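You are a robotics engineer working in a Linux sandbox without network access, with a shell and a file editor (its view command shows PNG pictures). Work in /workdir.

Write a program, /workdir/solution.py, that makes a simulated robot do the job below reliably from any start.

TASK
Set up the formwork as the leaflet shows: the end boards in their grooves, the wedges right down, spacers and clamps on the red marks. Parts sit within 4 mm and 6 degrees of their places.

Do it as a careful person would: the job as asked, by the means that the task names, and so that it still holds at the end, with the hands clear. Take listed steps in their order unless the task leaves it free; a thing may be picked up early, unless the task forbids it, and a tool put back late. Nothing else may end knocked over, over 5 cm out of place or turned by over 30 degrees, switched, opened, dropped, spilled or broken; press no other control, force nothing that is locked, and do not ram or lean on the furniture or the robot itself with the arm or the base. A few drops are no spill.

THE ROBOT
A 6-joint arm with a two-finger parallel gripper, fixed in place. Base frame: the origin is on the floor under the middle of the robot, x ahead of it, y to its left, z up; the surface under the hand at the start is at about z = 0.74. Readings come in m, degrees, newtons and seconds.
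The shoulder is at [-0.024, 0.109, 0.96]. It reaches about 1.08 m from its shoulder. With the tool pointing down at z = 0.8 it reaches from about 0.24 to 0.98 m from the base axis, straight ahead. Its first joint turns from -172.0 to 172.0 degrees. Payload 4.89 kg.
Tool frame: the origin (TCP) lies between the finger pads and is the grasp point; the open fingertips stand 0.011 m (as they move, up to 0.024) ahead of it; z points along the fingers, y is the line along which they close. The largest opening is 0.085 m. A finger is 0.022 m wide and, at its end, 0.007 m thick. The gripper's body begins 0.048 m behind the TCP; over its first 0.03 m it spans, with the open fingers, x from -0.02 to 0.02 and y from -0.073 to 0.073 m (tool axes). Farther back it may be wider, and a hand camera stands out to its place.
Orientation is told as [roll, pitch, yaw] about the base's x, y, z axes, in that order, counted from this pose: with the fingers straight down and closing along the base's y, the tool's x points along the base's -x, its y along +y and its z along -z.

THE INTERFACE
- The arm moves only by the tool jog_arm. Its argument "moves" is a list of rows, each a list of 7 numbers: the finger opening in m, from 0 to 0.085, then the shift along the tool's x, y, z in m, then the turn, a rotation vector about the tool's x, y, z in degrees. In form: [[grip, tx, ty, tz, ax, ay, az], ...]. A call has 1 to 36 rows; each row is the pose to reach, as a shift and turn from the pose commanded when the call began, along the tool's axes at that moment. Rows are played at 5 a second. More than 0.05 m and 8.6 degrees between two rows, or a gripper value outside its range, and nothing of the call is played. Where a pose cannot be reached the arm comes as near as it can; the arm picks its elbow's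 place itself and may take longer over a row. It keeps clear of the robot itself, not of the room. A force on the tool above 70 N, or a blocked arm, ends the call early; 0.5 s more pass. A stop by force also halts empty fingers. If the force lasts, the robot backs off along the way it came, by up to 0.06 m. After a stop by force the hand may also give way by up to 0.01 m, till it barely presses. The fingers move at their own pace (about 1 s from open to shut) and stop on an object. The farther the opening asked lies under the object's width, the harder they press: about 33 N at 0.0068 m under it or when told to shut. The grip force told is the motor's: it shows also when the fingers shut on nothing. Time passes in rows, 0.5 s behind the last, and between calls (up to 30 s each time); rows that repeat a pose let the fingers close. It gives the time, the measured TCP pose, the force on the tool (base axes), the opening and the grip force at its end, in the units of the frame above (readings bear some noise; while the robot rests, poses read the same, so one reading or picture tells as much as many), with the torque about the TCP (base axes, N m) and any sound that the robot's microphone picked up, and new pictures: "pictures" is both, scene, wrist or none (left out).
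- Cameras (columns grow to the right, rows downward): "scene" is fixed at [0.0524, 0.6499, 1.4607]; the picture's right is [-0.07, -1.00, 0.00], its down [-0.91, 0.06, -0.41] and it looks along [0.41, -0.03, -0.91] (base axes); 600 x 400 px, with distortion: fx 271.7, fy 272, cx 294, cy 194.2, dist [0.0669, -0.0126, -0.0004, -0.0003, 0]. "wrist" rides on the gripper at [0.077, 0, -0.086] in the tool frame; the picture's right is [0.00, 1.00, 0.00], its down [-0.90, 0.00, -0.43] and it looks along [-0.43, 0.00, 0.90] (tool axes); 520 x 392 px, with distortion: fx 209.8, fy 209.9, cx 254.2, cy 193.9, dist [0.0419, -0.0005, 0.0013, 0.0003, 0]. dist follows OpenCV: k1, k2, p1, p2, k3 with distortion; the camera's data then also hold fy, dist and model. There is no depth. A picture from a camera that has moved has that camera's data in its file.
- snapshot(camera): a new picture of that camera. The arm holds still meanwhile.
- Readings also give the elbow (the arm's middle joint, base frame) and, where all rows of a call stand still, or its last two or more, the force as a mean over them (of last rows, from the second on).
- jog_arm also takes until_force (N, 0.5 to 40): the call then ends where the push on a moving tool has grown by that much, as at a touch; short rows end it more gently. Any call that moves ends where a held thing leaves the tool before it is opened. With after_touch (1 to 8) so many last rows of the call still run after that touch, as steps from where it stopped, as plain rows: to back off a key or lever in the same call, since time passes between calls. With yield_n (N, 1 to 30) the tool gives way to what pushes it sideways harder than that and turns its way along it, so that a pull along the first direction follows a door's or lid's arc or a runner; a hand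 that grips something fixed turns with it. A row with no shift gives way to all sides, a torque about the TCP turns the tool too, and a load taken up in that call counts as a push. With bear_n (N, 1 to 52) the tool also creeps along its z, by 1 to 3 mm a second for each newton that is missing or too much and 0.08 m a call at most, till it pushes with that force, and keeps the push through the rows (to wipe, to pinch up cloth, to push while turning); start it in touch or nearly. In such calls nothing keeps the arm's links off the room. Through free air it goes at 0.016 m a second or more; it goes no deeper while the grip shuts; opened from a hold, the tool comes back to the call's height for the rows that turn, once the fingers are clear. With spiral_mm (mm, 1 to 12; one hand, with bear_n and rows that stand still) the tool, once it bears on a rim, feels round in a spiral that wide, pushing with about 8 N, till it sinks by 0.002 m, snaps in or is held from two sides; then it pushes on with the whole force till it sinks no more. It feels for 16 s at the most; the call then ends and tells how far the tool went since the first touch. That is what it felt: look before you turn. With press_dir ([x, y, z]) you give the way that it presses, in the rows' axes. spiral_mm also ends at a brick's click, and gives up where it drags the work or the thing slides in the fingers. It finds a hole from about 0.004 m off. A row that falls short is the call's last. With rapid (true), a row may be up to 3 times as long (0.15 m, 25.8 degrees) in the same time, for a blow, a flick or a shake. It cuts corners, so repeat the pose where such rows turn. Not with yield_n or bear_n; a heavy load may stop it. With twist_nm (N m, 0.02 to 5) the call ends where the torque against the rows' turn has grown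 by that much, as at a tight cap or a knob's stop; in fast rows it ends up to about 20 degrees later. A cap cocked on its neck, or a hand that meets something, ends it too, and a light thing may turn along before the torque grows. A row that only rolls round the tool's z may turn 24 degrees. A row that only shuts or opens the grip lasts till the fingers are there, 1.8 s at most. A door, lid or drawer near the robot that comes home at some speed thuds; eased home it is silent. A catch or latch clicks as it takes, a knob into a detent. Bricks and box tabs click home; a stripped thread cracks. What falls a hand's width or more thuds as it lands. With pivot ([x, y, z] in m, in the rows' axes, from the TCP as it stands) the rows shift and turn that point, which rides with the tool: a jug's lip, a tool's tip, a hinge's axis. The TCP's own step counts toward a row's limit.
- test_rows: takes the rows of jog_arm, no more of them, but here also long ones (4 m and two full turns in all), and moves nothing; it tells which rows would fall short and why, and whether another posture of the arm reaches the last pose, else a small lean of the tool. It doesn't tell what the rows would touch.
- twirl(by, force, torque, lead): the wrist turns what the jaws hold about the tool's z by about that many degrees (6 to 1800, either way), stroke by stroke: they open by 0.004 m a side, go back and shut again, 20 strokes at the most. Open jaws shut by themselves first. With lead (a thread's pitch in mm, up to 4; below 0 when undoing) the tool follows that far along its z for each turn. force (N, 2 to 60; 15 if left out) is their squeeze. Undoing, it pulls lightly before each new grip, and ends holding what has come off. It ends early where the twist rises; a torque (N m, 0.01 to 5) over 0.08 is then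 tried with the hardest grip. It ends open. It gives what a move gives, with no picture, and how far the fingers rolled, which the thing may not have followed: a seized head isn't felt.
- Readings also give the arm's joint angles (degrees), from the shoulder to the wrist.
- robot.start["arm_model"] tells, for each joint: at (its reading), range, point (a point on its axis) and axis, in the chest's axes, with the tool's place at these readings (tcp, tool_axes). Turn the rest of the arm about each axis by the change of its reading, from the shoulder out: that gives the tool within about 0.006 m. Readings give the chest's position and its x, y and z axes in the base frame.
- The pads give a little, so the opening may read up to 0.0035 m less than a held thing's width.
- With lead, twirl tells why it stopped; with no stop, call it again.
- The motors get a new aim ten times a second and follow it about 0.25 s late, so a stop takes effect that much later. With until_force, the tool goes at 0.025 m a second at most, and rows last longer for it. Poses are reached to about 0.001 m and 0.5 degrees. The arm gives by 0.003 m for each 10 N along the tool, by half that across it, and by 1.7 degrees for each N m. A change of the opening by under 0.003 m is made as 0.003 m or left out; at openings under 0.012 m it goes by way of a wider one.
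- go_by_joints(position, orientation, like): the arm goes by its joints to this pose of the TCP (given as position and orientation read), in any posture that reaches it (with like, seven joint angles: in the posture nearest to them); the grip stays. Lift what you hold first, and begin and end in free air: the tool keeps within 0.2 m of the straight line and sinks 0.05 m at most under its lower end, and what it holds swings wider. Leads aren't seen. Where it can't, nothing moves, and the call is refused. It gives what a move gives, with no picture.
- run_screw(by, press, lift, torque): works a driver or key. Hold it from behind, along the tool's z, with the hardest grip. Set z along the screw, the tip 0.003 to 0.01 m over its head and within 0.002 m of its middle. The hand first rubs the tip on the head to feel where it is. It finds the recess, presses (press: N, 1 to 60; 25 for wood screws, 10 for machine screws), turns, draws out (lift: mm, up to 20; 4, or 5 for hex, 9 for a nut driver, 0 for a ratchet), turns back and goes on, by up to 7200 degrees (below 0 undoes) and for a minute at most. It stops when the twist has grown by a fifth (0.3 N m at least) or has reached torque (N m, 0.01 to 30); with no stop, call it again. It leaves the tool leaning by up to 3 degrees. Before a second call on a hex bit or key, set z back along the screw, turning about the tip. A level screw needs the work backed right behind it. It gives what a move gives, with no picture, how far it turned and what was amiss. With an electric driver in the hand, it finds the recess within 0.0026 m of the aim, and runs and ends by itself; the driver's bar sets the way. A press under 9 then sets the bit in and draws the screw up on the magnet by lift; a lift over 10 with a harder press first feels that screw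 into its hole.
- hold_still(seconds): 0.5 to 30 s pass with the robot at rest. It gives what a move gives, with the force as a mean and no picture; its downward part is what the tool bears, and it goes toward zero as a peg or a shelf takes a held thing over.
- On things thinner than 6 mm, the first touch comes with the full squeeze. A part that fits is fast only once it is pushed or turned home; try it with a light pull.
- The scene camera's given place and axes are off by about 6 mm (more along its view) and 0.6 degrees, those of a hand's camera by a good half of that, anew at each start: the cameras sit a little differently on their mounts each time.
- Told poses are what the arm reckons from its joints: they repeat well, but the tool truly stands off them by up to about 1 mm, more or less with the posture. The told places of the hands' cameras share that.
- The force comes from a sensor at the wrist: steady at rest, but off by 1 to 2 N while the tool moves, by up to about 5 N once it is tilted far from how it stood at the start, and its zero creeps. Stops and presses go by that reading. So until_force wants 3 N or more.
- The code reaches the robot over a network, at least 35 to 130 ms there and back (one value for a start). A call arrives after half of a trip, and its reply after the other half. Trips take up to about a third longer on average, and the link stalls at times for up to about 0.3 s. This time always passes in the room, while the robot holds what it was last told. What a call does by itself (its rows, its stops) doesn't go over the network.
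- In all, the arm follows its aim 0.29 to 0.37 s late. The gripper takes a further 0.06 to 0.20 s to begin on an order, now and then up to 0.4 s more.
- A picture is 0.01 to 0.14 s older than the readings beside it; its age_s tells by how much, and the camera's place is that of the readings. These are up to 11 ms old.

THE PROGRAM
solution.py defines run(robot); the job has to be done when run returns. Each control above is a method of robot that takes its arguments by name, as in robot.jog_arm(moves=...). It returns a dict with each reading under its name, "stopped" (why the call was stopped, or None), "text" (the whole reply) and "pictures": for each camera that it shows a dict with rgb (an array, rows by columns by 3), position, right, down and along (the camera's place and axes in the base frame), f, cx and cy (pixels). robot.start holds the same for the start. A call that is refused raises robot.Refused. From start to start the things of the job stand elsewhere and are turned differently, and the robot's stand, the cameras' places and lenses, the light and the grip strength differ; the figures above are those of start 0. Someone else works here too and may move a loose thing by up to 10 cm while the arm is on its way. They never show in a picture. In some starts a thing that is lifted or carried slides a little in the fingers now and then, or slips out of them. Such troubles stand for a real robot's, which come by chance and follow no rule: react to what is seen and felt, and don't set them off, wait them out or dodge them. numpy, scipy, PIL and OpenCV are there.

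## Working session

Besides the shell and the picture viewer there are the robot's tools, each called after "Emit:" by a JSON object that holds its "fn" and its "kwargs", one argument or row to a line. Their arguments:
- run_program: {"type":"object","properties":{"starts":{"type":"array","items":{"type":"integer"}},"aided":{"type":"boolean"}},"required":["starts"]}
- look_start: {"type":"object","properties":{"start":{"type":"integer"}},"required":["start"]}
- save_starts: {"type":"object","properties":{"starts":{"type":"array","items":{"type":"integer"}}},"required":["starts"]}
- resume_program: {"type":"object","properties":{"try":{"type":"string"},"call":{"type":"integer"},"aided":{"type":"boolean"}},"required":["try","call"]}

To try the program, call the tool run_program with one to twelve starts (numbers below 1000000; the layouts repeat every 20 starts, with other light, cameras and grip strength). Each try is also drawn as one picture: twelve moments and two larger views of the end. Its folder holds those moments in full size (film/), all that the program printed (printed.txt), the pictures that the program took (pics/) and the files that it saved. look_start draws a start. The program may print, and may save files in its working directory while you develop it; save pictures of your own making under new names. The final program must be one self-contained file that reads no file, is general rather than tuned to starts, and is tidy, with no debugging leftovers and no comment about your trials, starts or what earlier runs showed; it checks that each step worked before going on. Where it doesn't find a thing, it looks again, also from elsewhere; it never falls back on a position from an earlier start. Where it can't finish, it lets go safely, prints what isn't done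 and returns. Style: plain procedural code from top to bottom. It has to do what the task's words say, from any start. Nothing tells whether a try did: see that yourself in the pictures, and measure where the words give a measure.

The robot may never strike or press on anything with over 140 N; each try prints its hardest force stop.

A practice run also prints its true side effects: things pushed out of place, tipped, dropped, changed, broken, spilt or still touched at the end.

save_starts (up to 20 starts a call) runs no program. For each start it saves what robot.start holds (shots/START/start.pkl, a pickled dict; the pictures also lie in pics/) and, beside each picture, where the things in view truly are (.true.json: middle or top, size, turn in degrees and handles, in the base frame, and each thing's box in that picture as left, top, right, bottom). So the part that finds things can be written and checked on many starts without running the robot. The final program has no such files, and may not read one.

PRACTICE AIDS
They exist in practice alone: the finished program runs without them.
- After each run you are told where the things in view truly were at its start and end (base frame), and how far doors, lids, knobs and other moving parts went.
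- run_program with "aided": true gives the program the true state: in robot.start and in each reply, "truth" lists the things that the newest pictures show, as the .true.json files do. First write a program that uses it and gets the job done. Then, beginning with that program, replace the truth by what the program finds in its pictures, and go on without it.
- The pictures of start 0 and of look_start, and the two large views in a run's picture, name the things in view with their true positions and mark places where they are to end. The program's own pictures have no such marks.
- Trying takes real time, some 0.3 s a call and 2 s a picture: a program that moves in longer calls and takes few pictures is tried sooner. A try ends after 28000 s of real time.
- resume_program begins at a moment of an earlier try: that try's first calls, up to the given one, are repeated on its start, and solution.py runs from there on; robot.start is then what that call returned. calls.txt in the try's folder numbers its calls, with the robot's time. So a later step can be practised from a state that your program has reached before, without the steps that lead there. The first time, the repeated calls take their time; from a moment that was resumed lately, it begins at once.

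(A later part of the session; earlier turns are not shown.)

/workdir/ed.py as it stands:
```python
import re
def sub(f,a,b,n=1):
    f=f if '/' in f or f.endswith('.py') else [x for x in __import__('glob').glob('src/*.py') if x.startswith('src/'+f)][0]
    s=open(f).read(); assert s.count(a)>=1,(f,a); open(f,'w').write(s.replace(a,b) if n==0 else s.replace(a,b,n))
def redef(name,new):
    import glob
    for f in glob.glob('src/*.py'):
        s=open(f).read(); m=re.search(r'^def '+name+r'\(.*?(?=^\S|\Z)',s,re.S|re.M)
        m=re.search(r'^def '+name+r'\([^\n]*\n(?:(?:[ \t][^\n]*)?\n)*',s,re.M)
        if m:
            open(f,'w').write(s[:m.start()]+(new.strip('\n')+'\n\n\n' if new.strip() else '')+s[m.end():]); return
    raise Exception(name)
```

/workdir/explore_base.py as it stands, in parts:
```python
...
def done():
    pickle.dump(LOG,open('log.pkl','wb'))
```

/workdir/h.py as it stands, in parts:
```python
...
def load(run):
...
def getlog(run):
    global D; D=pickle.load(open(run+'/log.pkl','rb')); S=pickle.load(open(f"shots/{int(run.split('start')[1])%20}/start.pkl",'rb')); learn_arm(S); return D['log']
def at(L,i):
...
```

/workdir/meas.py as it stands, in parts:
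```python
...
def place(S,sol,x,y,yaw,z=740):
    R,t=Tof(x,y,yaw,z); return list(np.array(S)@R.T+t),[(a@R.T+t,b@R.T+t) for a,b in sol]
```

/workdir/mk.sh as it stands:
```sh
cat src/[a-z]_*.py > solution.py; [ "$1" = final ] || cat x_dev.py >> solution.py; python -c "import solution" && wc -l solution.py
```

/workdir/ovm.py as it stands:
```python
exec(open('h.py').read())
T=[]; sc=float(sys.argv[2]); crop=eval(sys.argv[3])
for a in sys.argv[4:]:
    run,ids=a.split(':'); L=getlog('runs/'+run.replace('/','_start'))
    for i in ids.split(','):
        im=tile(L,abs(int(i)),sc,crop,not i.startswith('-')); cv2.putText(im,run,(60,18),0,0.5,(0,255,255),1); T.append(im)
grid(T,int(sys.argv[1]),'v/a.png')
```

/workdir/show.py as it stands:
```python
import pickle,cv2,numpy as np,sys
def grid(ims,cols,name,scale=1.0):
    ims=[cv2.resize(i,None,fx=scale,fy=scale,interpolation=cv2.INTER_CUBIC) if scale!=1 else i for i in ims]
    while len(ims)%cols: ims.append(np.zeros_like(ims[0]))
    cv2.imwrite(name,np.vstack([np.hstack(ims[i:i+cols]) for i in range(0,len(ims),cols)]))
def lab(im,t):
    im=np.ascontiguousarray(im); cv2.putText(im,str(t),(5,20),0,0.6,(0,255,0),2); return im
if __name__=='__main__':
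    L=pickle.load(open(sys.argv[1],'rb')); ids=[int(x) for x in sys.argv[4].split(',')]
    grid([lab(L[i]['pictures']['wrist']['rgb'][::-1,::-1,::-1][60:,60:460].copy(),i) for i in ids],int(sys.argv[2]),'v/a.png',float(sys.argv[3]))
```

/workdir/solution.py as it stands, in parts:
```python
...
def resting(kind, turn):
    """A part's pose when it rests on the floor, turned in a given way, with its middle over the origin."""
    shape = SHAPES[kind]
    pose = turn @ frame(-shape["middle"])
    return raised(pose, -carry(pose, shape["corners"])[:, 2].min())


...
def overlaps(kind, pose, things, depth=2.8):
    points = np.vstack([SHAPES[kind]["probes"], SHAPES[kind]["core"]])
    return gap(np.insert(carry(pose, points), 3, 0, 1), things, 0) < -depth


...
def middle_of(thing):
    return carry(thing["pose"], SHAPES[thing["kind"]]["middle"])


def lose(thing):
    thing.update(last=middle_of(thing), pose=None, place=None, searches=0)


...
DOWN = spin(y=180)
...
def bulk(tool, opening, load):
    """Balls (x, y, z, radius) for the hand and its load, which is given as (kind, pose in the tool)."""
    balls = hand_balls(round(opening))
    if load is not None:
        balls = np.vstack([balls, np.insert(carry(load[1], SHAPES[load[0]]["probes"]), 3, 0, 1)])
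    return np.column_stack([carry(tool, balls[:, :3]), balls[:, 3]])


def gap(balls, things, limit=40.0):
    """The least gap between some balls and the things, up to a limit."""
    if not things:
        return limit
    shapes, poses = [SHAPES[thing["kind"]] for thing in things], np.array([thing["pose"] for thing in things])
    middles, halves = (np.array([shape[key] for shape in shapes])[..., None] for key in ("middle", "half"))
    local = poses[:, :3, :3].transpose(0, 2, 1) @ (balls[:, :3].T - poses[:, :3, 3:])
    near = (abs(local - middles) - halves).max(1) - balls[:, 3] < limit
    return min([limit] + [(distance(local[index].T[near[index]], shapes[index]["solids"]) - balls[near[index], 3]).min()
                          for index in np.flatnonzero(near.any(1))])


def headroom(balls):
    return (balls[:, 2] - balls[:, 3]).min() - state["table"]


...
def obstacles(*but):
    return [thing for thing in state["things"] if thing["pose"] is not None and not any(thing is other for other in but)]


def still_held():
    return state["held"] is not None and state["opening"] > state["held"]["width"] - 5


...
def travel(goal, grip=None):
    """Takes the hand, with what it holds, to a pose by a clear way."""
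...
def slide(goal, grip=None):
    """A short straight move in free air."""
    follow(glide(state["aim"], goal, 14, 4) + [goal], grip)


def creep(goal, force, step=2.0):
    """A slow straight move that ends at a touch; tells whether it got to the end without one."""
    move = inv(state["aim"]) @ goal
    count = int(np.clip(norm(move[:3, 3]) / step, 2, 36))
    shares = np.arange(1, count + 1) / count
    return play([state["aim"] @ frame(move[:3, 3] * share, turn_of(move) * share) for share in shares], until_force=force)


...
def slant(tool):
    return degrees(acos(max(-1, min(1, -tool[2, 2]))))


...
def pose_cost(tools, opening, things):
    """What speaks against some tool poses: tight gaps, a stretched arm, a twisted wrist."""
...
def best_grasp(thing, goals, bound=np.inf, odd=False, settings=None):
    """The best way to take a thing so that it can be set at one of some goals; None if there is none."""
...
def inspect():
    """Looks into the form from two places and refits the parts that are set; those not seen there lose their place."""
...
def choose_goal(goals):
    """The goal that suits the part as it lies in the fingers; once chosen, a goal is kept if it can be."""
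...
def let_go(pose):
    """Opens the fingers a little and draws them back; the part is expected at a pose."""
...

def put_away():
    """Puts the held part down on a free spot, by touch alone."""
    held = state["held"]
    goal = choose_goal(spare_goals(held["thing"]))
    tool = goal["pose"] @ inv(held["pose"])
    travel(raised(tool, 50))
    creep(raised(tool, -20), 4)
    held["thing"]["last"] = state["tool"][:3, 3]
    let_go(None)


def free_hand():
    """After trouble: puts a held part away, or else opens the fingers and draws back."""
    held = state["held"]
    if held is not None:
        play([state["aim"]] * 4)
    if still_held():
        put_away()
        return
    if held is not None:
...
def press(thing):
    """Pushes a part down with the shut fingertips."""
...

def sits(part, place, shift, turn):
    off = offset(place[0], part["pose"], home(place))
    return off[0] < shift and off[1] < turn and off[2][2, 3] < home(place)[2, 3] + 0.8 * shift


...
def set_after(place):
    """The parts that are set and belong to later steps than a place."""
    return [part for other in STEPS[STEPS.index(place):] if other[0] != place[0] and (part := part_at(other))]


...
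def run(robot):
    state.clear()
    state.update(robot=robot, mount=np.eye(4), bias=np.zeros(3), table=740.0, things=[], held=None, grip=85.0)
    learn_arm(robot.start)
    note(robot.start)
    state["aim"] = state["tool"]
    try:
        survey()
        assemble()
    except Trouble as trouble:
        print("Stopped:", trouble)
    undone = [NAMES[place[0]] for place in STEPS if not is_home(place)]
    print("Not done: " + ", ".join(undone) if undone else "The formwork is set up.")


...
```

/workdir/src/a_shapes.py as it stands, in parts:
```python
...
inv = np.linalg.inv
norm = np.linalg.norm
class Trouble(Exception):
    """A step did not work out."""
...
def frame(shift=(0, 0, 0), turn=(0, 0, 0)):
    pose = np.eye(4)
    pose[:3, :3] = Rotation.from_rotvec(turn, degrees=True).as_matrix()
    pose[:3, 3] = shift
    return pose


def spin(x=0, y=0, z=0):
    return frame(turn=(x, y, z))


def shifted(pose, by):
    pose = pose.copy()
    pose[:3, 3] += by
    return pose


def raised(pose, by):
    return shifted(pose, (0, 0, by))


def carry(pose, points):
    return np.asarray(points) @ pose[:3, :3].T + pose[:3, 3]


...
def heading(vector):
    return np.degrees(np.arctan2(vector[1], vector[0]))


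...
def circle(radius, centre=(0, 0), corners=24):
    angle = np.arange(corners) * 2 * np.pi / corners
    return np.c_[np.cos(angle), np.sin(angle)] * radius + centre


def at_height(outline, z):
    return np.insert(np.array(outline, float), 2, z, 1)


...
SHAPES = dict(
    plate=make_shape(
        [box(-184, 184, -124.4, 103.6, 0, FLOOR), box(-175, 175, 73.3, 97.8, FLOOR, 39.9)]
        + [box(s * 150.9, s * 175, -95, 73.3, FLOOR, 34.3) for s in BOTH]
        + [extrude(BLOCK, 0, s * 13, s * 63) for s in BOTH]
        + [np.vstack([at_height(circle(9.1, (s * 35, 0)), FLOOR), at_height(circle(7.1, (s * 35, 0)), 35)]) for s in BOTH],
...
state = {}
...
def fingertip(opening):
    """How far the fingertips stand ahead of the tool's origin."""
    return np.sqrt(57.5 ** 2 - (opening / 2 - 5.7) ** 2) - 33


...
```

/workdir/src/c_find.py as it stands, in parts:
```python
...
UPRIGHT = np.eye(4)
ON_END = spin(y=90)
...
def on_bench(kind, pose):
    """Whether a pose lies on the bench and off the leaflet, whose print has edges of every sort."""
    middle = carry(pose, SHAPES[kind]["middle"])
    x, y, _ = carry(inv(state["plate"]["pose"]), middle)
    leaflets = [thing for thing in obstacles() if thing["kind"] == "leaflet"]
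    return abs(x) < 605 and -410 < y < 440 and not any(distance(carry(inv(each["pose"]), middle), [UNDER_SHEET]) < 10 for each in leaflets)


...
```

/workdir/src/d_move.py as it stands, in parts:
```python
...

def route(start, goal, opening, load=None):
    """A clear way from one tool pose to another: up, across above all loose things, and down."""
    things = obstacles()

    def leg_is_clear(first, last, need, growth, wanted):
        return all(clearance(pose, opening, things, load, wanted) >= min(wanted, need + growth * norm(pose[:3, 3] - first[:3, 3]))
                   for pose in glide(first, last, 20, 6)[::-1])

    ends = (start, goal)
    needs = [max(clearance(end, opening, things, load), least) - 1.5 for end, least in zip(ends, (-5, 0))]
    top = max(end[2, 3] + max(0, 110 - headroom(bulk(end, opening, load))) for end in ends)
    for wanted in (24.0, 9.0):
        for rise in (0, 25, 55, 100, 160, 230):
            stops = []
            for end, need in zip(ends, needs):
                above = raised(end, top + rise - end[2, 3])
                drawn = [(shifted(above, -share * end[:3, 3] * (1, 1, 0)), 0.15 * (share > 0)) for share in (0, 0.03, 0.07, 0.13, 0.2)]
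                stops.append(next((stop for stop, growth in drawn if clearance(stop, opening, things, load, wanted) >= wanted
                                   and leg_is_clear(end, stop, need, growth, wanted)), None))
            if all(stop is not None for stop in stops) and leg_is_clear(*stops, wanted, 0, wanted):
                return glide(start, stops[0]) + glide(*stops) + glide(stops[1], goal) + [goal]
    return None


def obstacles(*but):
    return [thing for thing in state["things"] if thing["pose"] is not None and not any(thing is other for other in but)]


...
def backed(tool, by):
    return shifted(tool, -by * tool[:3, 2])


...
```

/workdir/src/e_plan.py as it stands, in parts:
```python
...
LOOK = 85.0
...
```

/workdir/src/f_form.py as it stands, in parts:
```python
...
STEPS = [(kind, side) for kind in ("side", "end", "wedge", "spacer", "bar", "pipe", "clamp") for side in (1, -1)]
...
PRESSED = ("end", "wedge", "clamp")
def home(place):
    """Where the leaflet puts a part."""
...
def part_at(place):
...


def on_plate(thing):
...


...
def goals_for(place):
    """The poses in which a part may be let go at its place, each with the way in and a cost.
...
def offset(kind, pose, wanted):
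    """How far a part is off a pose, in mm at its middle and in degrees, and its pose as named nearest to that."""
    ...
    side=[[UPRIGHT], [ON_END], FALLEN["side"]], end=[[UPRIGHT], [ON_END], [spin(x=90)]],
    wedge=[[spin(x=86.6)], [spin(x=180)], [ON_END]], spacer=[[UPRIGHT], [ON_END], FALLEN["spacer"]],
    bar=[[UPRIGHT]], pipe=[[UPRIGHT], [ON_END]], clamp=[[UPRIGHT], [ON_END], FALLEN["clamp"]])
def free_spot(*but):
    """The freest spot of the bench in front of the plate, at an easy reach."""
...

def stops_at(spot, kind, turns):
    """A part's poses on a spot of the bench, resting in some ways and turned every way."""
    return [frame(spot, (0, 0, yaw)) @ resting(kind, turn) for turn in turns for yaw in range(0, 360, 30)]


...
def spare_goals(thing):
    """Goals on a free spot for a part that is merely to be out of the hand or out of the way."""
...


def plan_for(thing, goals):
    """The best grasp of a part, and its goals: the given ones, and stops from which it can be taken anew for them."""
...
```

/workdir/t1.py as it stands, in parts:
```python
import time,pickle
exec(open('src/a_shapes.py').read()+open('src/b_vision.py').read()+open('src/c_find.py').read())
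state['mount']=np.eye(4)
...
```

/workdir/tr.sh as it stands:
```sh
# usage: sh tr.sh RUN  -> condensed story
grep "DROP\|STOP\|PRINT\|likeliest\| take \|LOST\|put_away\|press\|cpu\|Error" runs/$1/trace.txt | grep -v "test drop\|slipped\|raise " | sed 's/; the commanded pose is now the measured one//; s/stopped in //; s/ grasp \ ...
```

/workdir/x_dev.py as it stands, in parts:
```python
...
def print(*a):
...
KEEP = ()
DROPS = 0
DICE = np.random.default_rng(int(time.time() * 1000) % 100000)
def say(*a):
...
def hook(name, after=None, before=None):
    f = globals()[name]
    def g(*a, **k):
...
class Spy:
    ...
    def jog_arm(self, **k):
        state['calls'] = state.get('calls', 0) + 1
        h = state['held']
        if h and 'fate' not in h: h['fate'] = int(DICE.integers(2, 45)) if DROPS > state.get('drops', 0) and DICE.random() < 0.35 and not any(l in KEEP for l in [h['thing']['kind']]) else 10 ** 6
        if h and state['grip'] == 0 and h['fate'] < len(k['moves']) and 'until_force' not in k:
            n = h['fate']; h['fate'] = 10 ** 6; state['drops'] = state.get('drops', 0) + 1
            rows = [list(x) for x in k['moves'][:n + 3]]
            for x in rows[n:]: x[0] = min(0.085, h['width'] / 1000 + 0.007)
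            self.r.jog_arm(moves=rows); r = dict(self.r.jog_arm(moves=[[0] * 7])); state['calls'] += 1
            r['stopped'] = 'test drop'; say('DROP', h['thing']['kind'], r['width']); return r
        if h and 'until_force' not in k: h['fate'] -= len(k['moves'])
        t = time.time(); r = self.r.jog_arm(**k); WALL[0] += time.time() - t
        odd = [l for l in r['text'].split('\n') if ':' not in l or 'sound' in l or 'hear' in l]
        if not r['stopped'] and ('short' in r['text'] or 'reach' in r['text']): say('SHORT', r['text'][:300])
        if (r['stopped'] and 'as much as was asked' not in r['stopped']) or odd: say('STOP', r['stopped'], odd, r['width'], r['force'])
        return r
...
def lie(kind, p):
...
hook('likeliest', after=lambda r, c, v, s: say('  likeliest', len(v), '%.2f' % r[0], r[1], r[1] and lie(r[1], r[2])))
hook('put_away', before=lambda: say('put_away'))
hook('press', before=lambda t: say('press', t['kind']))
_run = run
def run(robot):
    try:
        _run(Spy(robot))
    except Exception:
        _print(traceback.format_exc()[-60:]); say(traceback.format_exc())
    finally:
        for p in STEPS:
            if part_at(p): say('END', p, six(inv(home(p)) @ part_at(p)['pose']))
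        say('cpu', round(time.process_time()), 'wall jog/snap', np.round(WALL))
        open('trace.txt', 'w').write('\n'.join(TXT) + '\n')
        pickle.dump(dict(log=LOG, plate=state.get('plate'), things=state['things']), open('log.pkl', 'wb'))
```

```bash
cd /workdir && cp -r src src_v2 && python - <<'E'
from ed import *
sub('d','''def gap(balls''','''def body_of(kind, pose):
    return np.insert(carry(pose, SHAPES[kind]["probes"]), 3, 0, 1)


def gap(balls''')
sub('d','''np.insert(carry(load[1], SHAPES[load[0]]["probes"]), 3, 0, 1)''','body_of(*load)')
redef('stops_at','''
def stops_at(spot, thing, turns):
    """The poses that a part has room for on a spot of the bench, resting in some ways and turned every way."""
    poses = [frame(spot, (0, 0, yaw)) @ resting(thing["kind"], turn) for turn in turns for yaw in range(0, 360, 30)]
    return [pose for pose in poses if gap(body_of(thing["kind"], pose), obstacles(thing)) > 15]
''')
sub('f','stops_at(spot, kind, turns)','stops_at(spot, thing, turns)',0)
open('src/f_form.py','a').write('''

def free_without(thing, others):
    """Whether a part could be taken if some others were out of the way."""
    everything, goals = state["things"], spare_goals(thing)
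    state["things"] = obstacles(*others)
    plan = best_grasp(thing, goals, 150, odd=True)
    state["things"] = everything
    return plan is not None


def plan_drag(thing):
    """Where to press on a part and how far to draw it so that it can be grasped, as (tool, move); None if there is no way."""
    kind, pose, others, shape = thing["kind"], thing["pose"], obstacles(thing), SHAPES[thing["kind"]]
    tops = carry(pose, shape["skin"][shape["facing"] @ pose[2, :3] > 0.5])
    tops = tops[np.argsort(norm((tops - middle_of(thing))[:, :2], axis=1))][:30:4]
    tools = [frame(top, (0, 0, heading(top))) @ spin(y=-lean) @ spin(z=yaw) @ DOWN @ frame((0, 0, -fingertip(0)))
             for top in tops for lean in (0, 25) for yaw in (0, 45, -45, 90)]
    tools = [tool for tool in tools if pose_cost([tool, raised(tool, 30)], 0, others) < np.inf]
    goals, settings, best, bound = spare_goals(thing), {}, None, 150
    for move in np.vstack([at_height(circle(length, corners=12), 0) for length in (30, 60, 100)]):
        shares = (0.25, 0.5, 0.75, 1)
        if any(overlaps(kind, shifted(pose, move * share), others) for share in shares):
            continue
        tool = next((tool for tool in tools if pose_cost([shifted(tool, move * share) for share in shares], 0, others) < np.inf), None)
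        thing["pose"] = shifted(pose, move)
        if tool is not None and (plan := best_grasp(thing, goals, bound - norm(move) / 20, True, settings)):
            best, bound = (tool, move), plan["cost"] + norm(move) / 20
    thing["pose"] = pose
    return best


''')
redef('put_away','''
def put_away():
    """Puts the held part down on a free spot, by touch alone."""
    held = state["held"]
    low = headroom(bulk(state["aim"], state["opening"], (held["thing"]["kind"], held["pose"])))
    if low < 100:
        creep(raised(state["aim"], 110 - low), 20, 4)
    goal = choose_goal(spare_goals(held["thing"]))
    tool = goal["pose"] @ inv(held["pose"])
    travel(raised(tool, 50))
    put_down(70)


def put_down(most):
    """Lowers the held part till it bears, and lets it go there."""
    creep(raised(state["aim"], -most), 4)
    state["held"]["thing"]["last"] = state["tool"][:3, 3]
    let_go(None)
''')
sub('g','''def sits(''','''def drag(thing, tool, move):
    """Presses on a part with the shut fingertips and draws it along."""
    travel(raised(tool, 25), 0)
    lose(thing)
    if not creep(raised(tool, -8), 4) and state["tool"][2, 3] < tool[2, 3] + 8:
        creep(raised(state["aim"], -3), 20)
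        creep(shifted(state["aim"], move), 20, 4)
    slide(raised(state["aim"], 35))


def sits(''')
redef('fill','''
def loose_parts():
    return [thing for thing in obstacles() if thing["kind"] in NAMES and not thing["place"]]


def make_room(thing):
    """For a part that cannot be taken: moves a neighbour away, undoes the last step or drags the part; tells whether one could be done."""
    body = body_of(thing["kind"], thing["pose"])
    near = [other for other in loose_parts() if other is not thing and gap(body, [other], 70) < 70]
    near.sort(key=lambda other: gap(body, [other], 70))
    built = [part for place in STEPS[::-1] if (part := part_at(place)) and part is not thing]
    for away, first in [([other], [other]) for other in near] + [(near, near), (near + built, built[:1])]:
        if first and free_without(thing, away) and any(move_part([other], spare_goals(other)) for other in first):
            return True
    plan = plan_drag(thing)
    if plan is not None:
        drag(thing, *plan)
    return plan is not None


def fill(place):
    """One move toward filling a place: what is in the way goes first, then the part is set or pressed home."""
    kind, part = place[0], part_at(place)
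    strays = sorted(filter(on_plate, loose_parts()), key=lambda thing: -middle_of(thing)[2])
    for thing in strays:
        for other in STEPS:
            if other[0] == thing["kind"] and not part_at(other) and sits(thing, other, 3.2, 4.5):
                pose = offset(other[0], thing["pose"], home(other))[2]
                thing.update(place=other, pose=pose, let_go=pose)
                return
    if part is not None and kind in PRESSED and part["pose"][2, 3] > home(place)[2, 3] + 2:
        press(part)
        inspect()
        return
    for thing in strays + set_after(place)[-1:]:
        if move_part([thing], goals_for(place) if thing["kind"] == kind and not part and not set_after(place) else spare_goals(thing)):
            return
    if any(make_room(thing) for thing in strays):
        return
    parts = [part] if part else [thing for thing in loose_parts() if thing["kind"] == kind]
    if not parts:
        raise Trouble("none was found")
    if not move_part(parts, goals_for(place)) and not any(make_room(thing) for thing in parts):
        raise Trouble("it cannot be taken as it lies")
''')
sub('g','''        print("Stopped:", trouble)
''','''        print("Stopped:", trouble)
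        give_up()
''')
sub('g','''def run(robot):''','''def give_up():
    """Leaves the hand empty and clear of the work."""
    for step in (free_hand, lambda: still_held() and put_down(300)):
        try:
            step()
        except Trouble as trouble:
            print("While letting go:", trouble)


def run(robot):''')
sub('x_dev.py',"hook('press'","hook('drag', before=lambda t, tool, m: say('drag', t['kind'], lie(t['kind'], t['pose']), m))\nhook('make_room', before=lambda t: say('make_room', t['kind'], lie(t['kind'], t['pose'])))\nhook('press'")
sub('tr.sh','put_away\\|','put_away\\|drag\\|make_room\\|') if 0 else None
s=open('tr.sh').read().replace('put_away\\|','put_away\\|drag\\|make_room\\|'); open('tr.sh','w').write(s)
E
cat > mkres.py <<'E'
# usage: mkres.py 011_start10 [picture index]  -> solution.py that resumes with that knowledge
import sys,os,pickle,numpy as np
run=sys.argv[1]; D=pickle.load(open(f'runs/{run}/log.pkl','rb')); i=int(sys.argv[2]) if len(sys.argv)>2 else -1
e=D['log'][i]; things=D['things'] if i==-1 else e['things']
os.system('sh mk.sh'); exec(open('src/a_shapes.py').read())
learn_arm(pickle.load(open(f"shots/{int(run.split('start')[1])%20}/start.pkl",'rb')))
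def lit(x):
    if isinstance(x,np.ndarray): return f'np.array({x.tolist()})'
    if isinstance(x,dict): return '{'+', '.join(f'{k!r}: {lit(v)}' for k,v in x.items())+'}'
    if isinstance(x,list): return '['+', '.join(map(lit,x))+']'
    return repr(float(x)) if isinstance(x,np.floating) else repr(x)
open('solution.py','a').write(f'''
def learn_arm(start): state.update({lit(dict(arm=state['arm'],mount=e['mount'],bias=e['bias'],table=e['table']))})
def survey():
    state['things'] = {lit(things)}; state['plate'] = state['things'][0]
    for t in state['things']: t.setdefault('searches', 0)
def note(reply, _note=note):
    return _note(reply if 'position' in reply else state['robot'].jog_arm(moves=[[0.085, 0, 0, 0, 0, 0, 0]]))
''')
print('call',e['calls']); os.system(f'tail -2 runs/{run}/calls.txt | cut -c1-150')
E
cat > t25.py <<'E'
exec(open('h.py').read())
NAMES=dict(side="side board", end="end board", wedge="wedge", spacer="spacer", bar="bar", pipe="pipe", clamp="clamp")
def move_part(parts,goals):
    p=[plan_for(t,goals)[0] for t in parts]; ok=any(p)
    print('   move',parts[0]['kind'],parts[0]['place'],ok); return ok
def drag(t,tool,m): print('   drag',m,slant(tool))
for r in sys.argv[1:]:
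    L=getlog('runs/'+r); at(L,len(L)-1); state['things']=D['things']; state['plate']=D['things'][0]
    for t in loose_parts():
        if abs(t['pose'][2,2])<.9 or on_plate(t):
            t0=time.time(); ok=best_grasp(t,spare_goals(t),150,True)
            print(r,t['kind'],carry(inv(state['plate']['pose']),middle_of(t)),bool(ok),on_plate(t))
            if not ok: print(make_room(t),f'{time.time()-t0:.0f}s'); t0=time.time(); p=plan_drag(t); print('   dragplan',p and p[1],f'{time.time()-t0:.0f}s')
E
python t25.py 011_start10 011_start13 011_start2; python mkres.py 011_start10
```

```text
011_start10 end [265.71 114.86   7.16] False False
   drag [-30.   0.   0.] 8.537736462515939e-07
True 5s
   dragplan [-30.   0.   0.] 3s
011_start13 wedge [22.19 23.7  34.93] False True
   move wedge ('wedge', 1) False
False 4s
   dragplan None 0s
011_start2 wedge [12.35  6.48 35.57] False True
   move wedge ('wedge', 1) True
True 1s
   dragplan None 0s
1943 solution.py
258 768.4 s jog_arm
259 768.4 s snapshot
call 259
```

```bash
cd /workdir && cat > t23.py <<'E'
exec(open('h.py').read())
NAMES=dict(side="side board", end="end board", wedge="wedge", spacer="spacer", bar="bar", pipe="pipe", clamp="clamp")
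L=getlog('runs/011_start13'); at(L,len(L)-1); state['things']=D['things']; state['plate']=D['things'][0]
w=part_at(('wedge',1)); pl=inv(state['plate']['pose'])
print(carry(pl,free_spot(w)),norm(free_spot(w)[:2]))
for t in obstacles(): print(t['kind'],t['place'],carry(pl,middle_of(t)),(pl@t['pose'])[2,:3])
G=spare_goals(w); print(len(G))
p=best_grasp(w,G,odd=True); print(p and p['cost'])
p=best_grasp(w,goals_for(('wedge',1)),odd=True); print(p and p['cost'])
E
python t23.py; python ovm.py 3 1.3 "(60,460,60,380)" 011/13:-$(python -c "
import pickle;n=len(pickle.load(open('runs/011_start13/log.pkl','rb'))['log']);print(f'{n-1},{n-2}')") 011/2:-$(python -c "
import pickle;n=len(pickle.load(open('runs/011_start2/log.pkl','rb'))['log']);print(f'{n-1}')")
```

```text
[-440. -210.    0.] 647.8259298414987
plate None [ -0.  -10.4  30.6] [-0.  0.  1.]
wall None [ -0. 460. 350.] [-0.  0.  1.]
leaflet None [ 29.94 340.23 132.59] [-0. -0.  1.]
stand None [261.39 148.83  18.08] [-0. -0.  1.]
rack None [-417.83  112.53   10.01] [-0.  0.  1.]
side ('side', -1) [ -0.09 -63.56  55.9 ] [-0. -0.  1.]
side ('side', 1) [-0.43 62.58 55.9 ] [ 0. -0.  1.]
end ('end', 1) [124.75  -1.25  55.96] [-0. -0.  1.]
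end ('end', -1) [-125.1    -0.2    55.74] [-0.  0.  1.]
wedge None [22.19 23.7  34.93] [0.39 0.92 0.06]
wedge ('wedge', 1) [ 39.81 -82.16  63.73] [-0.    0.06  1.  ]
spacer None [ 237.51 -262.55   13.31] [-0. -0.  1.]
spacer None [ 247.29 -145.47   13.35] [-0. -0.  1.]
bar None [-397.31  107.59   16.52] [ 0. -0.  1.]
bar None [-438.26  114.5    16.5 ] [ 0. -0.  1.]
pipe None [409.11 223.04  35.04] [0. 0. 1.]
pipe None [ 56.33 201.16  34.91] [-0.  0.  1.]
clamp None [498.63 -39.26  20.73] [-0. -0.  1.]
clamp None [393.15  13.97  20.43] [-0. -0.  1.]
72
None
2.723317214738535
```

View /workdir/v/a.png

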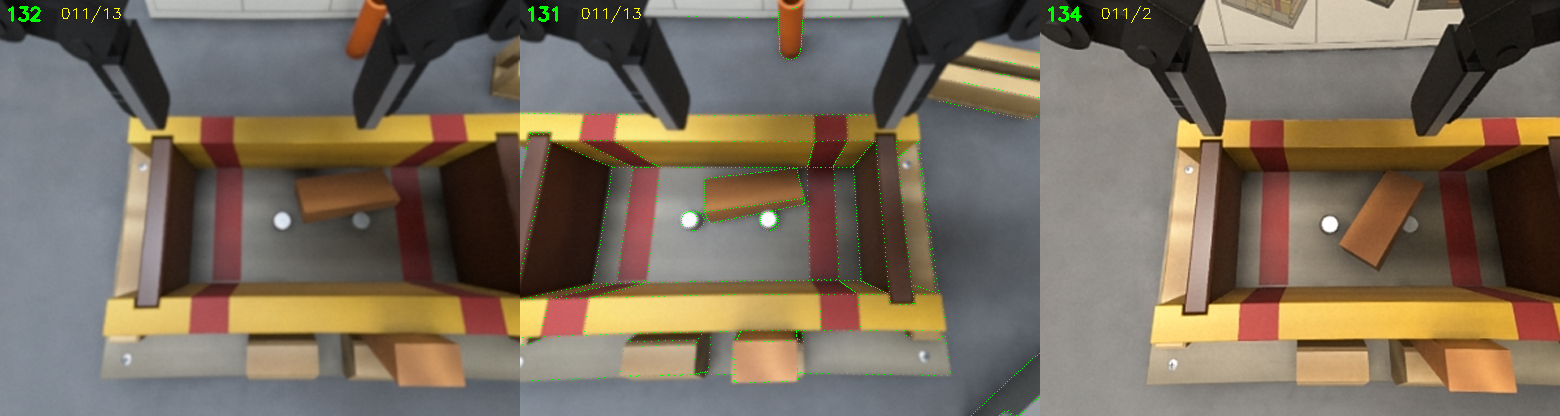

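```bash
cd /workdir && python - <<'E'
from ed import *
sub('f','wedge=[[spin(x=86.6)], [spin(x=180)], [ON_END]]','wedge=[[UPRIGHT, spin(x=86.6)], [spin(x=180)], [ON_END]]')
E
python t25.py 011_start13; python mkres.py 011_start10
```

```text
011_start13 wedge [22.19 23.7  34.93] False True
   move wedge ('wedge', 1) True
True 1s
   dragplan None 0s
1943 solution.py
258 768.4 s jog_arm
259 768.4 s snapshot
call 259
```

Emit:
{"fn": "resume_program", "kwargs": {
  "try": "011_start10",
  "call": 259,
  "aided": true
}}

```text
start 10: the program ran to its end; ended at 1379 s after 263 calls; force stops 0; side effects: none; picture: runs/013_start10/film.png
truly, at the start (base frame, m): side board middle [0.571, 0.325, 0.775], turned -174.0 degrees; end board middle [0.617, -0.173, 0.775], turned 0.0 degrees; oak wedge middle [0.792, -0.019, 0.782], turned -65.0 degrees; bar spacer middle [0.52, -0.129, 0.753], turned 88.0 degrees; reinforcing bar middle [0.547, 0.562, 0.757], turned -60.0 degrees; duct pipe middle [0.411, -0.157, 0.775], turned 74.0 degrees; form clamp middle [0.61, -0.28, 0.761], turned -90.0 degrees; side board middle [0.736, 0.404, 0.775], turned 7.0 degrees; end board middle [0.706, -0.148, 0.775], turned -7.0 degrees; oak wedge middle [0.791, -0.277, 0.782], turned -42.0 degrees; bar spacer middle [0.579, -0.13, 0.753], turned 87.0 degrees; reinforcing bar middle [0.567, 0.526, 0.757], turned -60.0 degrees; duct pipe middle [0.88, -0.216, 0.775], turned -25.0 degrees; form clamp middle [0.664, -0.321, 0.761], turned -87.0 degrees
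truly, at the end (base frame, m): side board middle [0.683, 0.11, 0.796], turned -90.0 degrees; end board middle [0.62, -0.015, 0.796], turned 90.0 degrees; oak wedge middle [0.539, 0.072, 0.804], turned -90.0 degrees; bar spacer middle [0.62, 0.026, 0.774], turned 180.0 degrees; reinforcing bar middle [0.596, 0.111, 0.783], turned 180.0 degrees; duct pipe middle [0.62, 0.145, 0.796], turned 125.0 degrees; form clamp middle [0.62, 0.025, 0.824], turned -90.0 degrees; side board middle [0.558, 0.11, 0.796], turned 90.0 degrees; end board middle [0.619, 0.235, 0.796], turned -90.0 degrees; oak wedge middle [0.539, 0.148, 0.804], turned -90.0 degrees; bar spacer middle [0.621, 0.196, 0.774], turned 180.0 degrees; reinforcing bar middle [0.645, 0.108, 0.783], turned 179.0 degrees; duct pipe middle [0.62, 0.075, 0.796], turned -4.0 degrees; form clamp middle [0.62, 0.194, 0.824], turned -90.0 degrees; leaflet middle [0.929, 0.067, 0.873], turned -88.0 degrees; wedge stand middle [0.794, -0.185, 0.758], turned -102.0 degrees
The formwork is set up. 0 slips 0 other
```

```bash
cd /workdir; head -50 runs/013_start10/trace.txt | cut -c1-150; python mkres.py 011_start13
```

```text
[768 c0 p0] === fill ('end', -1)
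[768 c0 p0] make_room end [265.7 114.9   7.2] up[-0.0, 1.0, 0.0]
[768 c0 p0] drag end [265.7 114.9   7.2] up[-0.0, 1.0, 0.0] [-30.   0.   0.]
[791 c5 p0] hunt [265.7 114.9] ['end']
[818 c15 p5]   likeliest 5 0.78 end [265.4  83.5   7. ] up[0.0, 1.0, -0.0]
[858 c25 p10]   likeliest 5 0.79 end [265.1  83.    7.1] up[0.0, 1.0, -0.0]
[858 c25 p10] === fill ('end', -1)
[858 c25 p10] take end [265.1  83.    7.1] up[0.0, 1.0, -0.0] cost 37.2 grasp [ -8.8 -15.3  35. ] slant 30 69.5 85
[890 c32 p11]   taken 70.0 34.6 [ 1.8 -0.6 -2.2]
[901 c37 p13]   lined [ 0. -0.  0.] goal [-349.9 -300.    57.4] up[-1.0, -0.0, -0.0] slant 60
[905 c38 p13]   lower 1.0 [-1.1  0.2  0.3][-0.2  0.1  0.1] [ 0.8  1.5 -1.5]
[922 c46 p16] === fill ('end', -1)
[922 c46 p16] take end [-349.4 -300.7   57.5] up[-1.0, -0.0, -0.0] cost 10.7 grasp [-8.8  0.  69.5] slant 52 14.8 30.8
[939 c53 p17]   taken 14.8 34.5 [ 0.   1.6 -0.9]
[946 c55 p18]   inhand [ 1.8 -0.4  0.3][-0.1 -1.   0.2]
[948 c57 p19]   lined [0.6 0.  0.2] goal ('end', -1) slant 37
[950 c58 p19]   steer 1 [ 0.3  0.1 -0.3][ 0.3 -0.2 -0.2]
[958 c59 p19]   lower 0.4 [0.2 0.  0.5][ 0.  -0.3 -0.1] [ 0.8  0.2 -0.2]
[967 c65 p21]   inspect end ('end', -1) [-1.4 -0.2  0.1][0.1 0.  0.1]
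[967 c65 p21] === fill ('wedge', 1)
[967 c65 p21] take wedge [129.4 171.7  42.1] up[0.0, -0.0, 1.0] cost 4.0 grasp [ 0.  -5.3 86.2] slant 8 35 51
[982 c72 p22]   taken 34.9 35.1 [-0.3 -0.6 -0.8]
[988 c76 p24]   lined [-0.3 -0.3  0. ] goal ('wedge', 1) slant 4
[990 c77 p24]   steer 1 [0.4 0.2 0.3][ 0.2 -0.2 -0.2]
[995 c78 p24]   lower 0.0 [-0.  -0.2  0.1][ 0.2 -0.1 -0.2] [-0.1 -0.3  1.3]
[1003 c84 p26]   inspect side ('side', -1) [ 0.3 -0.7 -0.1][ 0.  -0.   0.5]
[1003 c84 p26]   inspect wedge ('wedge', 1) [-0.  -0.1  0. ][-0.  -0.  -0.1]
[1003 c84 p26] === fill ('wedge', -1)
[1003 c84 p26] take wedge [387.6 169.   42.8] up[0.0, -0.0, 1.0] cost 3.3 grasp [-0.  -7.  86.3] slant 0 35 51
[1018 c91 p27]   taken 34.9 34.7 [ 0.6 -0.4 -1.1]
[1026 c95 p29]   lined [-0.4  0.   0.1] goal ('wedge', -1) slant 3
[1028 c96 p29]   steer 1 [-0.2 -0.1  0.2][-0.2  0.2 -0.1]
[1034 c97 p29]   lower 0.4 [ 0.4 -0.3  0.4][ 0.1 -0.2 -0.1] [-0.3 -0.6  0.9]
[1041 c103 p31]   inspect side ('side', -1) [ 0.2 -0.  -0.1][ 0.  -0.   0.2]
[1041 c103 p31]   inspect wedge ('wedge', -1) [ 0.4  0.2 -0. ][-0.  0.  0.]
[1041 c103 p31] === fill ('spacer', 1)
[1041 c103 p31] take spacer [ 239.7 -100.    13. ] up[0.0, -0.0, 1.0] cost 4.9 grasp [-0.   0.  36.3] slant 0 22 38
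[1059 c110 p32]   taken 22.0 34.9 [ 0.2 -0.5 -1.9]
[1068 c114 p34]   lined [-0.1  0.2  0.2] goal ('spacer', 1) slant 18
[1070 c115 p34]   steer 1 [-0.3  0.1  0.3][ 0.1 -0.  -0. ]
[1079 c117 p34]   touch 7 5.0 short [-0.6  0.6  1.1]
[1079 c117 p34]   lower 3.0 [ 0.3 -0.9  2.9][ 0.  -0.5 -0.2] [-0.6  0.6  1.1]
[1087 c123 p36]   inspect spacer ('spacer', 1) [-0.4  1.2  0. ][ 0.  -0.  -0.3]
[1087 c123 p36] === fill ('spacer', -1)
[1087 c123 p36] take spacer [240.4 -41.4  13.2] up[-0.0, 0.0, 1.0] cost 4.9 grasp [-0.   0.  36.3] slant 0 22 38
[1105 c130 p37]   taken 22.0 34.8 [ 0.4 -0.4 -1. ]
[1113 c134 p39]   lined [ 0.5 -0.1 -0.1] goal ('spacer', -1) slant 18
[1116 c135 p39]   steer 1 [-0.3  0.1  0.3][-0.2  0.   0.2]
[1124 c136 p39]   lower 0.0 [ 0.5 -0.  -0. ][-0.2  0.   0.2] [1.  0.1 0.3]
[1132 c142 p41]   inspect spacer ('spacer', -1) [0.3 1.2 0. ][ 0.   0.  -0.2]
1943 solution.py
360 925.3 s jog_arm
361 925.4 s snapshot
call 361
```

Emit:
{"fn": "resume_program", "kwargs": {
  "try": "011_start13",
  "call": 361,
  "aided": true
}}

```text
start 13: the program ran to its end; ended at 1810 s after 405 calls; force stops 0; side effects: none; picture: runs/014_start13/film.png
truly, at the start (base frame, m): side board middle [0.595, 0.307, 0.775], turned 176.0 degrees; end board middle [0.587, -0.197, 0.775], turned 14.0 degrees; oak wedge middle [0.777, -0.168, 0.788], turned -105.0 degrees; bar spacer middle [0.357, -0.177, 0.753], turned -35.0 degrees; reinforcing bar middle [0.736, 0.498, 0.757], turned -99.0 degrees; duct pipe middle [0.842, -0.348, 0.775], turned -6.0 degrees; form clamp middle [0.634, -0.333, 0.761], turned -91.0 degrees; side board middle [0.61, 0.366, 0.775], turned 2.0 degrees; end board middle [0.653, -0.241, 0.775], turned -12.0 degrees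; oak wedge middle [0.76, -0.234, 0.788], turned -105.0 degrees; bar spacer middle [0.474, -0.187, 0.753], turned 125.0 degrees; reinforcing bar middle [0.73, 0.458, 0.757], turned -99.0 degrees; duct pipe middle [0.821, 0.003, 0.775], turned -126.0 degrees; form clamp middle [0.581, -0.438, 0.761], turned -108.0 degrees
truly, at the end (base frame, m): side board middle [0.682, 0.06, 0.796], turned -90.0 degrees; end board middle [0.62, -0.065, 0.796], turned 90.0 degrees; oak wedge middle [0.539, 0.099, 0.804], turned 90.0 degrees; bar spacer middle [0.62, 0.147, 0.774], turned 0.0 degrees; reinforcing bar middle [0.595, 0.06, 0.783], turned -180.0 degrees; duct pipe middle [0.62, 0.025, 0.796], turned 8.0 degrees; form clamp middle [0.62, 0.145, 0.824], turned -90.0 degrees; side board middle [0.557, 0.06, 0.796], turned 90.0 degrees; end board middle [0.619, 0.185, 0.796], turned 90.0 degrees; oak wedge middle [0.539, 0.023, 0.804], turned -90.0 degrees; bar spacer middle [0.62, -0.025, 0.774], turned 180.0 degrees; reinforcing bar middle [0.644, 0.061, 0.783], turned 180.0 degrees; duct pipe middle [0.62, 0.095, 0.796], turned -110.0 degrees; form clamp middle [0.62, -0.025, 0.824], turned -90.0 degrees; leaflet middle [0.958, 0.035, 0.873], turned -90.0 degrees; wedge stand middle [0.769, -0.201, 0.758], turned -105.0 degrees
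The formwork is set up. 0 slips 1 other
```

```bash
cd /workdir; grep -v "steer\|lined\|inhand\|inspect" runs/014_start13/trace.txt | head -64 | cut -c1-140; python mkres.py 011_start2
```

```text
[925 c0 p0] === fill ('wedge', -1)
[925 c0 p0] make_room wedge [22.2 23.7 34.9] up[0.39, 0.92, 0.06]
[925 c0 p0] take wedge [ 39.8 -82.2  63.7] up[-0.0, 0.06, 1.0] cost 1.7 grasp [-0.  -7.  86.3] slant 3 35 51
[944 c7 p1]   taken 35.3 21.6 [-0.3  1.4 -1.1]
[955 c12 p3]   lower -1.3 [-0.6  0.5 -1.3][-0.   0.1  0.1] [0.2 1.  0.6]
[971 c20 p6] === fill ('wedge', 1)
[971 c20 p6] make_room wedge [22.3 23.8 34.9] up[0.39, 0.92, 0.06]
[971 c20 p6] take end [-125.1   -0.2   55.7] up[-0.0, 0.0, 1.0] cost 0.1 grasp [-0.   0.  72.5] slant 0 14.8 30.8
[992 c27 p7]   taken 15.100000000000001 22.1 [ 0.6  1.1 -1.7]
[1004 c32 p9]   lower 0.7 [-0.6 -0.2  0.7][ 0.1  0.3 -0.3] [0.7 1.  0.1]
[1021 c40 p12] === fill ('end', -1)
[1021 c40 p12] make_room wedge [21.5 23.8 34.9] up[0.39, 0.92, 0.06]
[1021 c40 p12] take end [124.7  -1.2  56. ] up[-0.0, -0.0, 1.0] cost 0.1 grasp [-0.   0.  72.5] slant 0 14.8 30.8
[1042 c47 p13]   taken 14.8 21.6 [-0.1  0.9 -0.9]
[1053 c52 p15]   lower -0.6 [ 0.4 -0.1 -0.6][ 0.2 -0.3 -0.2] [-0.3  0.7  0.9]
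[1074 c60 p18] === fill ('end', 1)
[1074 c60 p18] make_room wedge [22.  23.9 34.9] up[0.39, 0.92, 0.06]
[1074 c60 p18] take side [ -0.1 -63.6  55.9] up[-0.0, -0.0, 1.0] cost 0.5 grasp [-0.   0.  72.3] slant 0 20.8 36.8
[1103 c68 p19]   taken 21.2 22.0 [ 0.3  1.  -2.6]
[1117 c73 p21]   lower -0.6 [ 0.1  0.6 -0.6][0.1 0.1 0.2] [ 0.2  0.9 -2.4]
[1126 c78 p22] SHORT clock: 1129.4
position: [0.2361, 0.3972, 1.026]
orientation: [1.6, -18.0, 48.5]
force: [1.0, 1.1, -0.5]
ft_torque: [-0.14, 0.12, 0.05]
width: 0.0851
grip_force: 0.1
joint angles: [47.0, -17.1, 0.0, 128.2, 129.1, 88.0, -1.5]
elbow: [-0.0309, -0.0869, 1.3661]
out of reach, approached as far as the arm
[1136 c82 p24] === fill ('side', -1)
[1136 c82 p24] make_room wedge [22.2 23.9 34.9] up[0.39, 0.92, 0.06]
[1136 c82 p24] take side [-0.4 62.6 55.9] up[0.0, -0.0, 1.0] cost 0.6 grasp [ 0.  -0.  72.3] slant 0 20.8 36.8
[1164 c90 p25]   taken 20.9 21.2 [ 0.3  1.1 -2.9]
[1176 c95 p27]   lower -0.4 [ 0.4  0.6 -0.4][-0.   0.1  0. ] [ 0.5  0.5 -2. ]
[1193 c103 p30] === fill ('side', 1)
[1193 c103 p30] take wedge [22.1 23.8 34.9] up[0.39, 0.92, 0.06] cost 5.4 grasp [ 0.  26.3 73. ] slant 23 35 51
[1217 c111 p31]   taken 34.7 22.2 [ 1.   2.  -1.1]
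[1228 c116 p33]   lower 1.0 [0.6 0.9 0. ][-0.1  0.1  0.3] [0.8 1.6 0.6]
[1244 c124 p36] === fill ('side', 1)
[1244 c124 p36] take side [-410.2 -330.4   34.7] up[-0.0, -0.0, 1.0] cost 0.5 grasp [-0.   0.  72.3] slant 0 20.8 36.8
[1244 c124 p36] PRINT side board: there is no clear way for the hand
[1250 c128 p38] === fill ('side', 1)
[1250 c128 p38] take side [-410.2 -330.4   34.7] up[-0.0, -0.0, 1.0] cost 0.5 grasp [-0.   0.  72.3] slant 0 20.8 36.8
[1265 c135 p39]   taken 20.9 21.8 [ 0.3  1.5 -2.6]
[1280 c142 p41]   lower 0.2 [-0.7  0.4  0.2][ 0.1 -0.  -0. ] [-0.1  1.  -1.6]
[1291 c148 p43] === fill ('side', -1)
[1291 c148 p43] take side [-319.6 -120.9   34.6] up[0.0, 0.0, 1.0] cost 0.6 grasp [ 0.  -0.  72.3] slant 0 20.8 36.8
[1305 c155 p44]   taken 20.9 21.2 [ 0.2  1.3 -2.8]
[1321 c163 p46]   lower 0.2 [ 0.1 -0.3  0.2][-0.  -0.1  0.1] [ 0.7  1.5 -1.8]
[1332 c169 p48] === fill ('end', 1)
[1332 c169 p48] take end [-230.4 -269.5   34.8] up[-0.0, -0.0, 1.0] cost 0.1 grasp [-0.   0.  72.5] slant 0 14.8 30.8
[1346 c176 p49]   taken 15.100000000000001 22.3 [ 0.5  1.5 -1.1]
[1366 c184 p51]   lower -0.6 [ 0.   0.1 -0.6][ 0.2  0.  -0.2] [0.2 1.7 0.3]
[1373 c190 p53] === fill ('end', -1)
[1373 c190 p53] take end [ 428.6 -271.1   34.7] up[0.0, -0.0, 1.0] cost 0.1 grasp [-0.   0.  72.5] slant 0 14.8 30.8
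[1389 c197 p54]   taken 15.100000000000001 21.4 [ 0.2  1.3 -1.5]
[1407 c203 p56]   lower -0.7 [ 0.   0.1 -0.7][ 0.2  0.2 -0.1] [0.  1.3 0.3]
[1414 c209 p58] === fill ('wedge', 1)
[1414 c209 p58] take wedge [-440.4 -210.5   42.3] up[0.0, -0.0, 1.0] cost 4.3 grasp [ 0.  -5.3 86.2] slant 7 35 51
[1430 c216 p59]   taken 34.7 21.5 [ 0.5  1.1 -1.1]
[1444 c222 p61]   lower 0.5 [-0.5  0.1  0.5][-0.  -0.  -0.2] [0.8 1.6 0.4]
[1452 c228 p63] === fill ('wedge', -1)
[1452 c228 p63] take wedge [ 370.1 -180.5    8. ] up[0.0, 1.0, 0.06] cost 18.6 grasp [ 0.  21.8 80.4] slant 19 35 51
1943 solution.py
366 965.6 s jog_arm
367 965.7 s snapshot
call 367
```

```bash
cd /workdir && python - <<'E'
from ed import *
sub('d','''def route(start, goal, opening, load=None):
    """A clear way''','''def direct_route(start, goal, opening, load):
    """A clear way''')
sub('d','''def obstacles(''','''def route(start, goal, opening, load=None):
    """A clear way, if need be by a stop in easy reach, which leads round the robot's base."""
    if path := direct_route(start, goal, opening, load):
        return path
    bearing = (heading(start[:3, 3]) + heading(goal[:3, 3])) / 2
    stop = spin(z=bearing) @ frame((580, 0, state["table"] + 300)) @ DOWN
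    legs = [direct_route(*ends, opening, load) for ends in ((start, stop), (stop, goal))]
    return legs[0] + legs[1] if all(legs) else None


def obstacles(''')
s=open('x_dev.py').read()
s=s.replace("hook('press'","""MOVES = 2
def mislead(place):
    L = [t for t in loose_parts() if t['kind'] == place[0] and not on_plate(t)]
    if len(L) and state.get('moves', 0) < MOVES and DICE.random() < 0.15:
        t = L[DICE.integers(len(L))]
        for _ in range(50):
            m = frame(middle_of(t)); a = DICE.uniform(0, 6.3); p = shifted(m @ spin(z=DICE.uniform(-25, 25)) @ inv(m) @ t['pose'], DICE.uniform(8, 100) * np.array([cos(a), sin(a), 0]))
            if gap(body_of(t['kind'], p), obstacles(t)) > 3 and on_bench(t['kind'], p):
                say('DROP (moved)', t['kind'], lie(t['kind'], t['pose']), '->', lie(t['kind'], p)); t['pose'] = p; state['moves'] = state.get('moves', 0) + 1; break
hook('fill', before=mislead)
hook('press'""",1).replace('DROPS = 0','DROPS = 3').replace('< 0.35 and','< 0.25 and')
open('x_dev.py','w').write(s)
E
cat > t23.py <<'E'
exec(open('h.py').read())
L=getlog('runs/014_start13'); at(L,35)
t=[t for t in obstacles() if t['kind']=='side'][0]
for t in obstacles():
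  if t['kind']=='side':
    p=best_grasp(t,goals_for(('side',1)),20); g=backed(t['pose']@p['turn']@p['grasp'],LOOK)
    print(state['aim'][:3,3],g[:3,3],bool(direct_route(state['aim'],g,85,None)),len(route(state['aim'],g,85) or []))
E
python t23.py; (python t5.py 0 1 2 3 & python t5.py 4 5 6 15; wait); sh mk.sh
```

```text
[ 430.19 -318.25  899.9 ] [291.1  470.53 898.09] False 45
[ 430.19 -318.25  899.9 ] [500.62 379.78 897.98] True 27
0 si 2/0/0|si 3/15/15|en 0/0/0|en 1/0/0|we 2/0/3|we 15/30/30|sp 5/0/18|sp 8/0/18|ba 8/0/16|ba 8/4/16|pi 0/0/0|pi 0/0/0|cl 4/15/15/11|cl 3/15/15/16 8s
4 si 1/0/0|si 1/0/0|en 0/0/0|en 1/0/0|we 2/0/3|we 2/0/3|sp 5/0/18|sp 5/0/18|ba 8/0/16|ba 8/0/16|pi 0/0/0|pi 0/0/0|cl 3/15/15|cl 3/15/15/16 9s
1 si 0/0/0|si 0/0/0|en 0/0/0|en 0/0/0|we 2/0/3|we 2/0/3|sp 5/0/18|sp 5/0/18|ba 8/0/16|ba 8/0/16|pi 0/0/0|pi 0/0/0|cl 3/15/15|cl 3/15/15/16 8s
5 si 0/0/0|si 0/0/0|en 0/0/0|en 0/0/0|we 2/0/3|we 2/0/3|sp 5/0/18|sp 5/0/18|ba 8/0/16|ba 8/0/16|pi 0/0/0|pi 1/0/0|cl 3/15/15|cl 3/15/15/16 7s
2 si 1/0/0|si 1/0/0|en 0/0/0|en 0/0/0|we 2/0/3|we 2/0/3|sp 5/0/18|sp 5/0/18|ba 8/0/16|ba 8/0/16|pi 0/0/0|pi 3/15/15|cl 3/15/15|cl 3/15/15/16 6s
6 si 0/0/0|si 1/0/0|en 0/0/0|en 0/0/0|we 2/0/3|we 4/15/12|sp 5/0/18|sp 5/0/18|ba 8/0/16|ba 8/0/16|pi 0/0/0|pi 2/8/8|cl 3/15/15|cl 3/15/15/16 7s
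3 si 1/0/0|si 0/0/0|en 0/0/0|en 0/0/0|we 3/8/4|we 5/15/12|sp 5/0/18|sp 5/0/18|ba 8/0/16|ba 8/0/16|pi 0/0/0|pi 0/0/0|cl 3/15/15|cl 3/15/15/16 7s
15 si 1/0/0|si 1/0/0|en 0/0/0|en 0/0/0|we 2/0/3|wedge NONE(1)|sp 5/0/18|sp 5/0/18|ba 8/0/16|ba 8/0/16|pi 0/0/0|pi 0/0/0|cl 3/15/15|cl 3/15/15/16 7s
1963 solution.py
```

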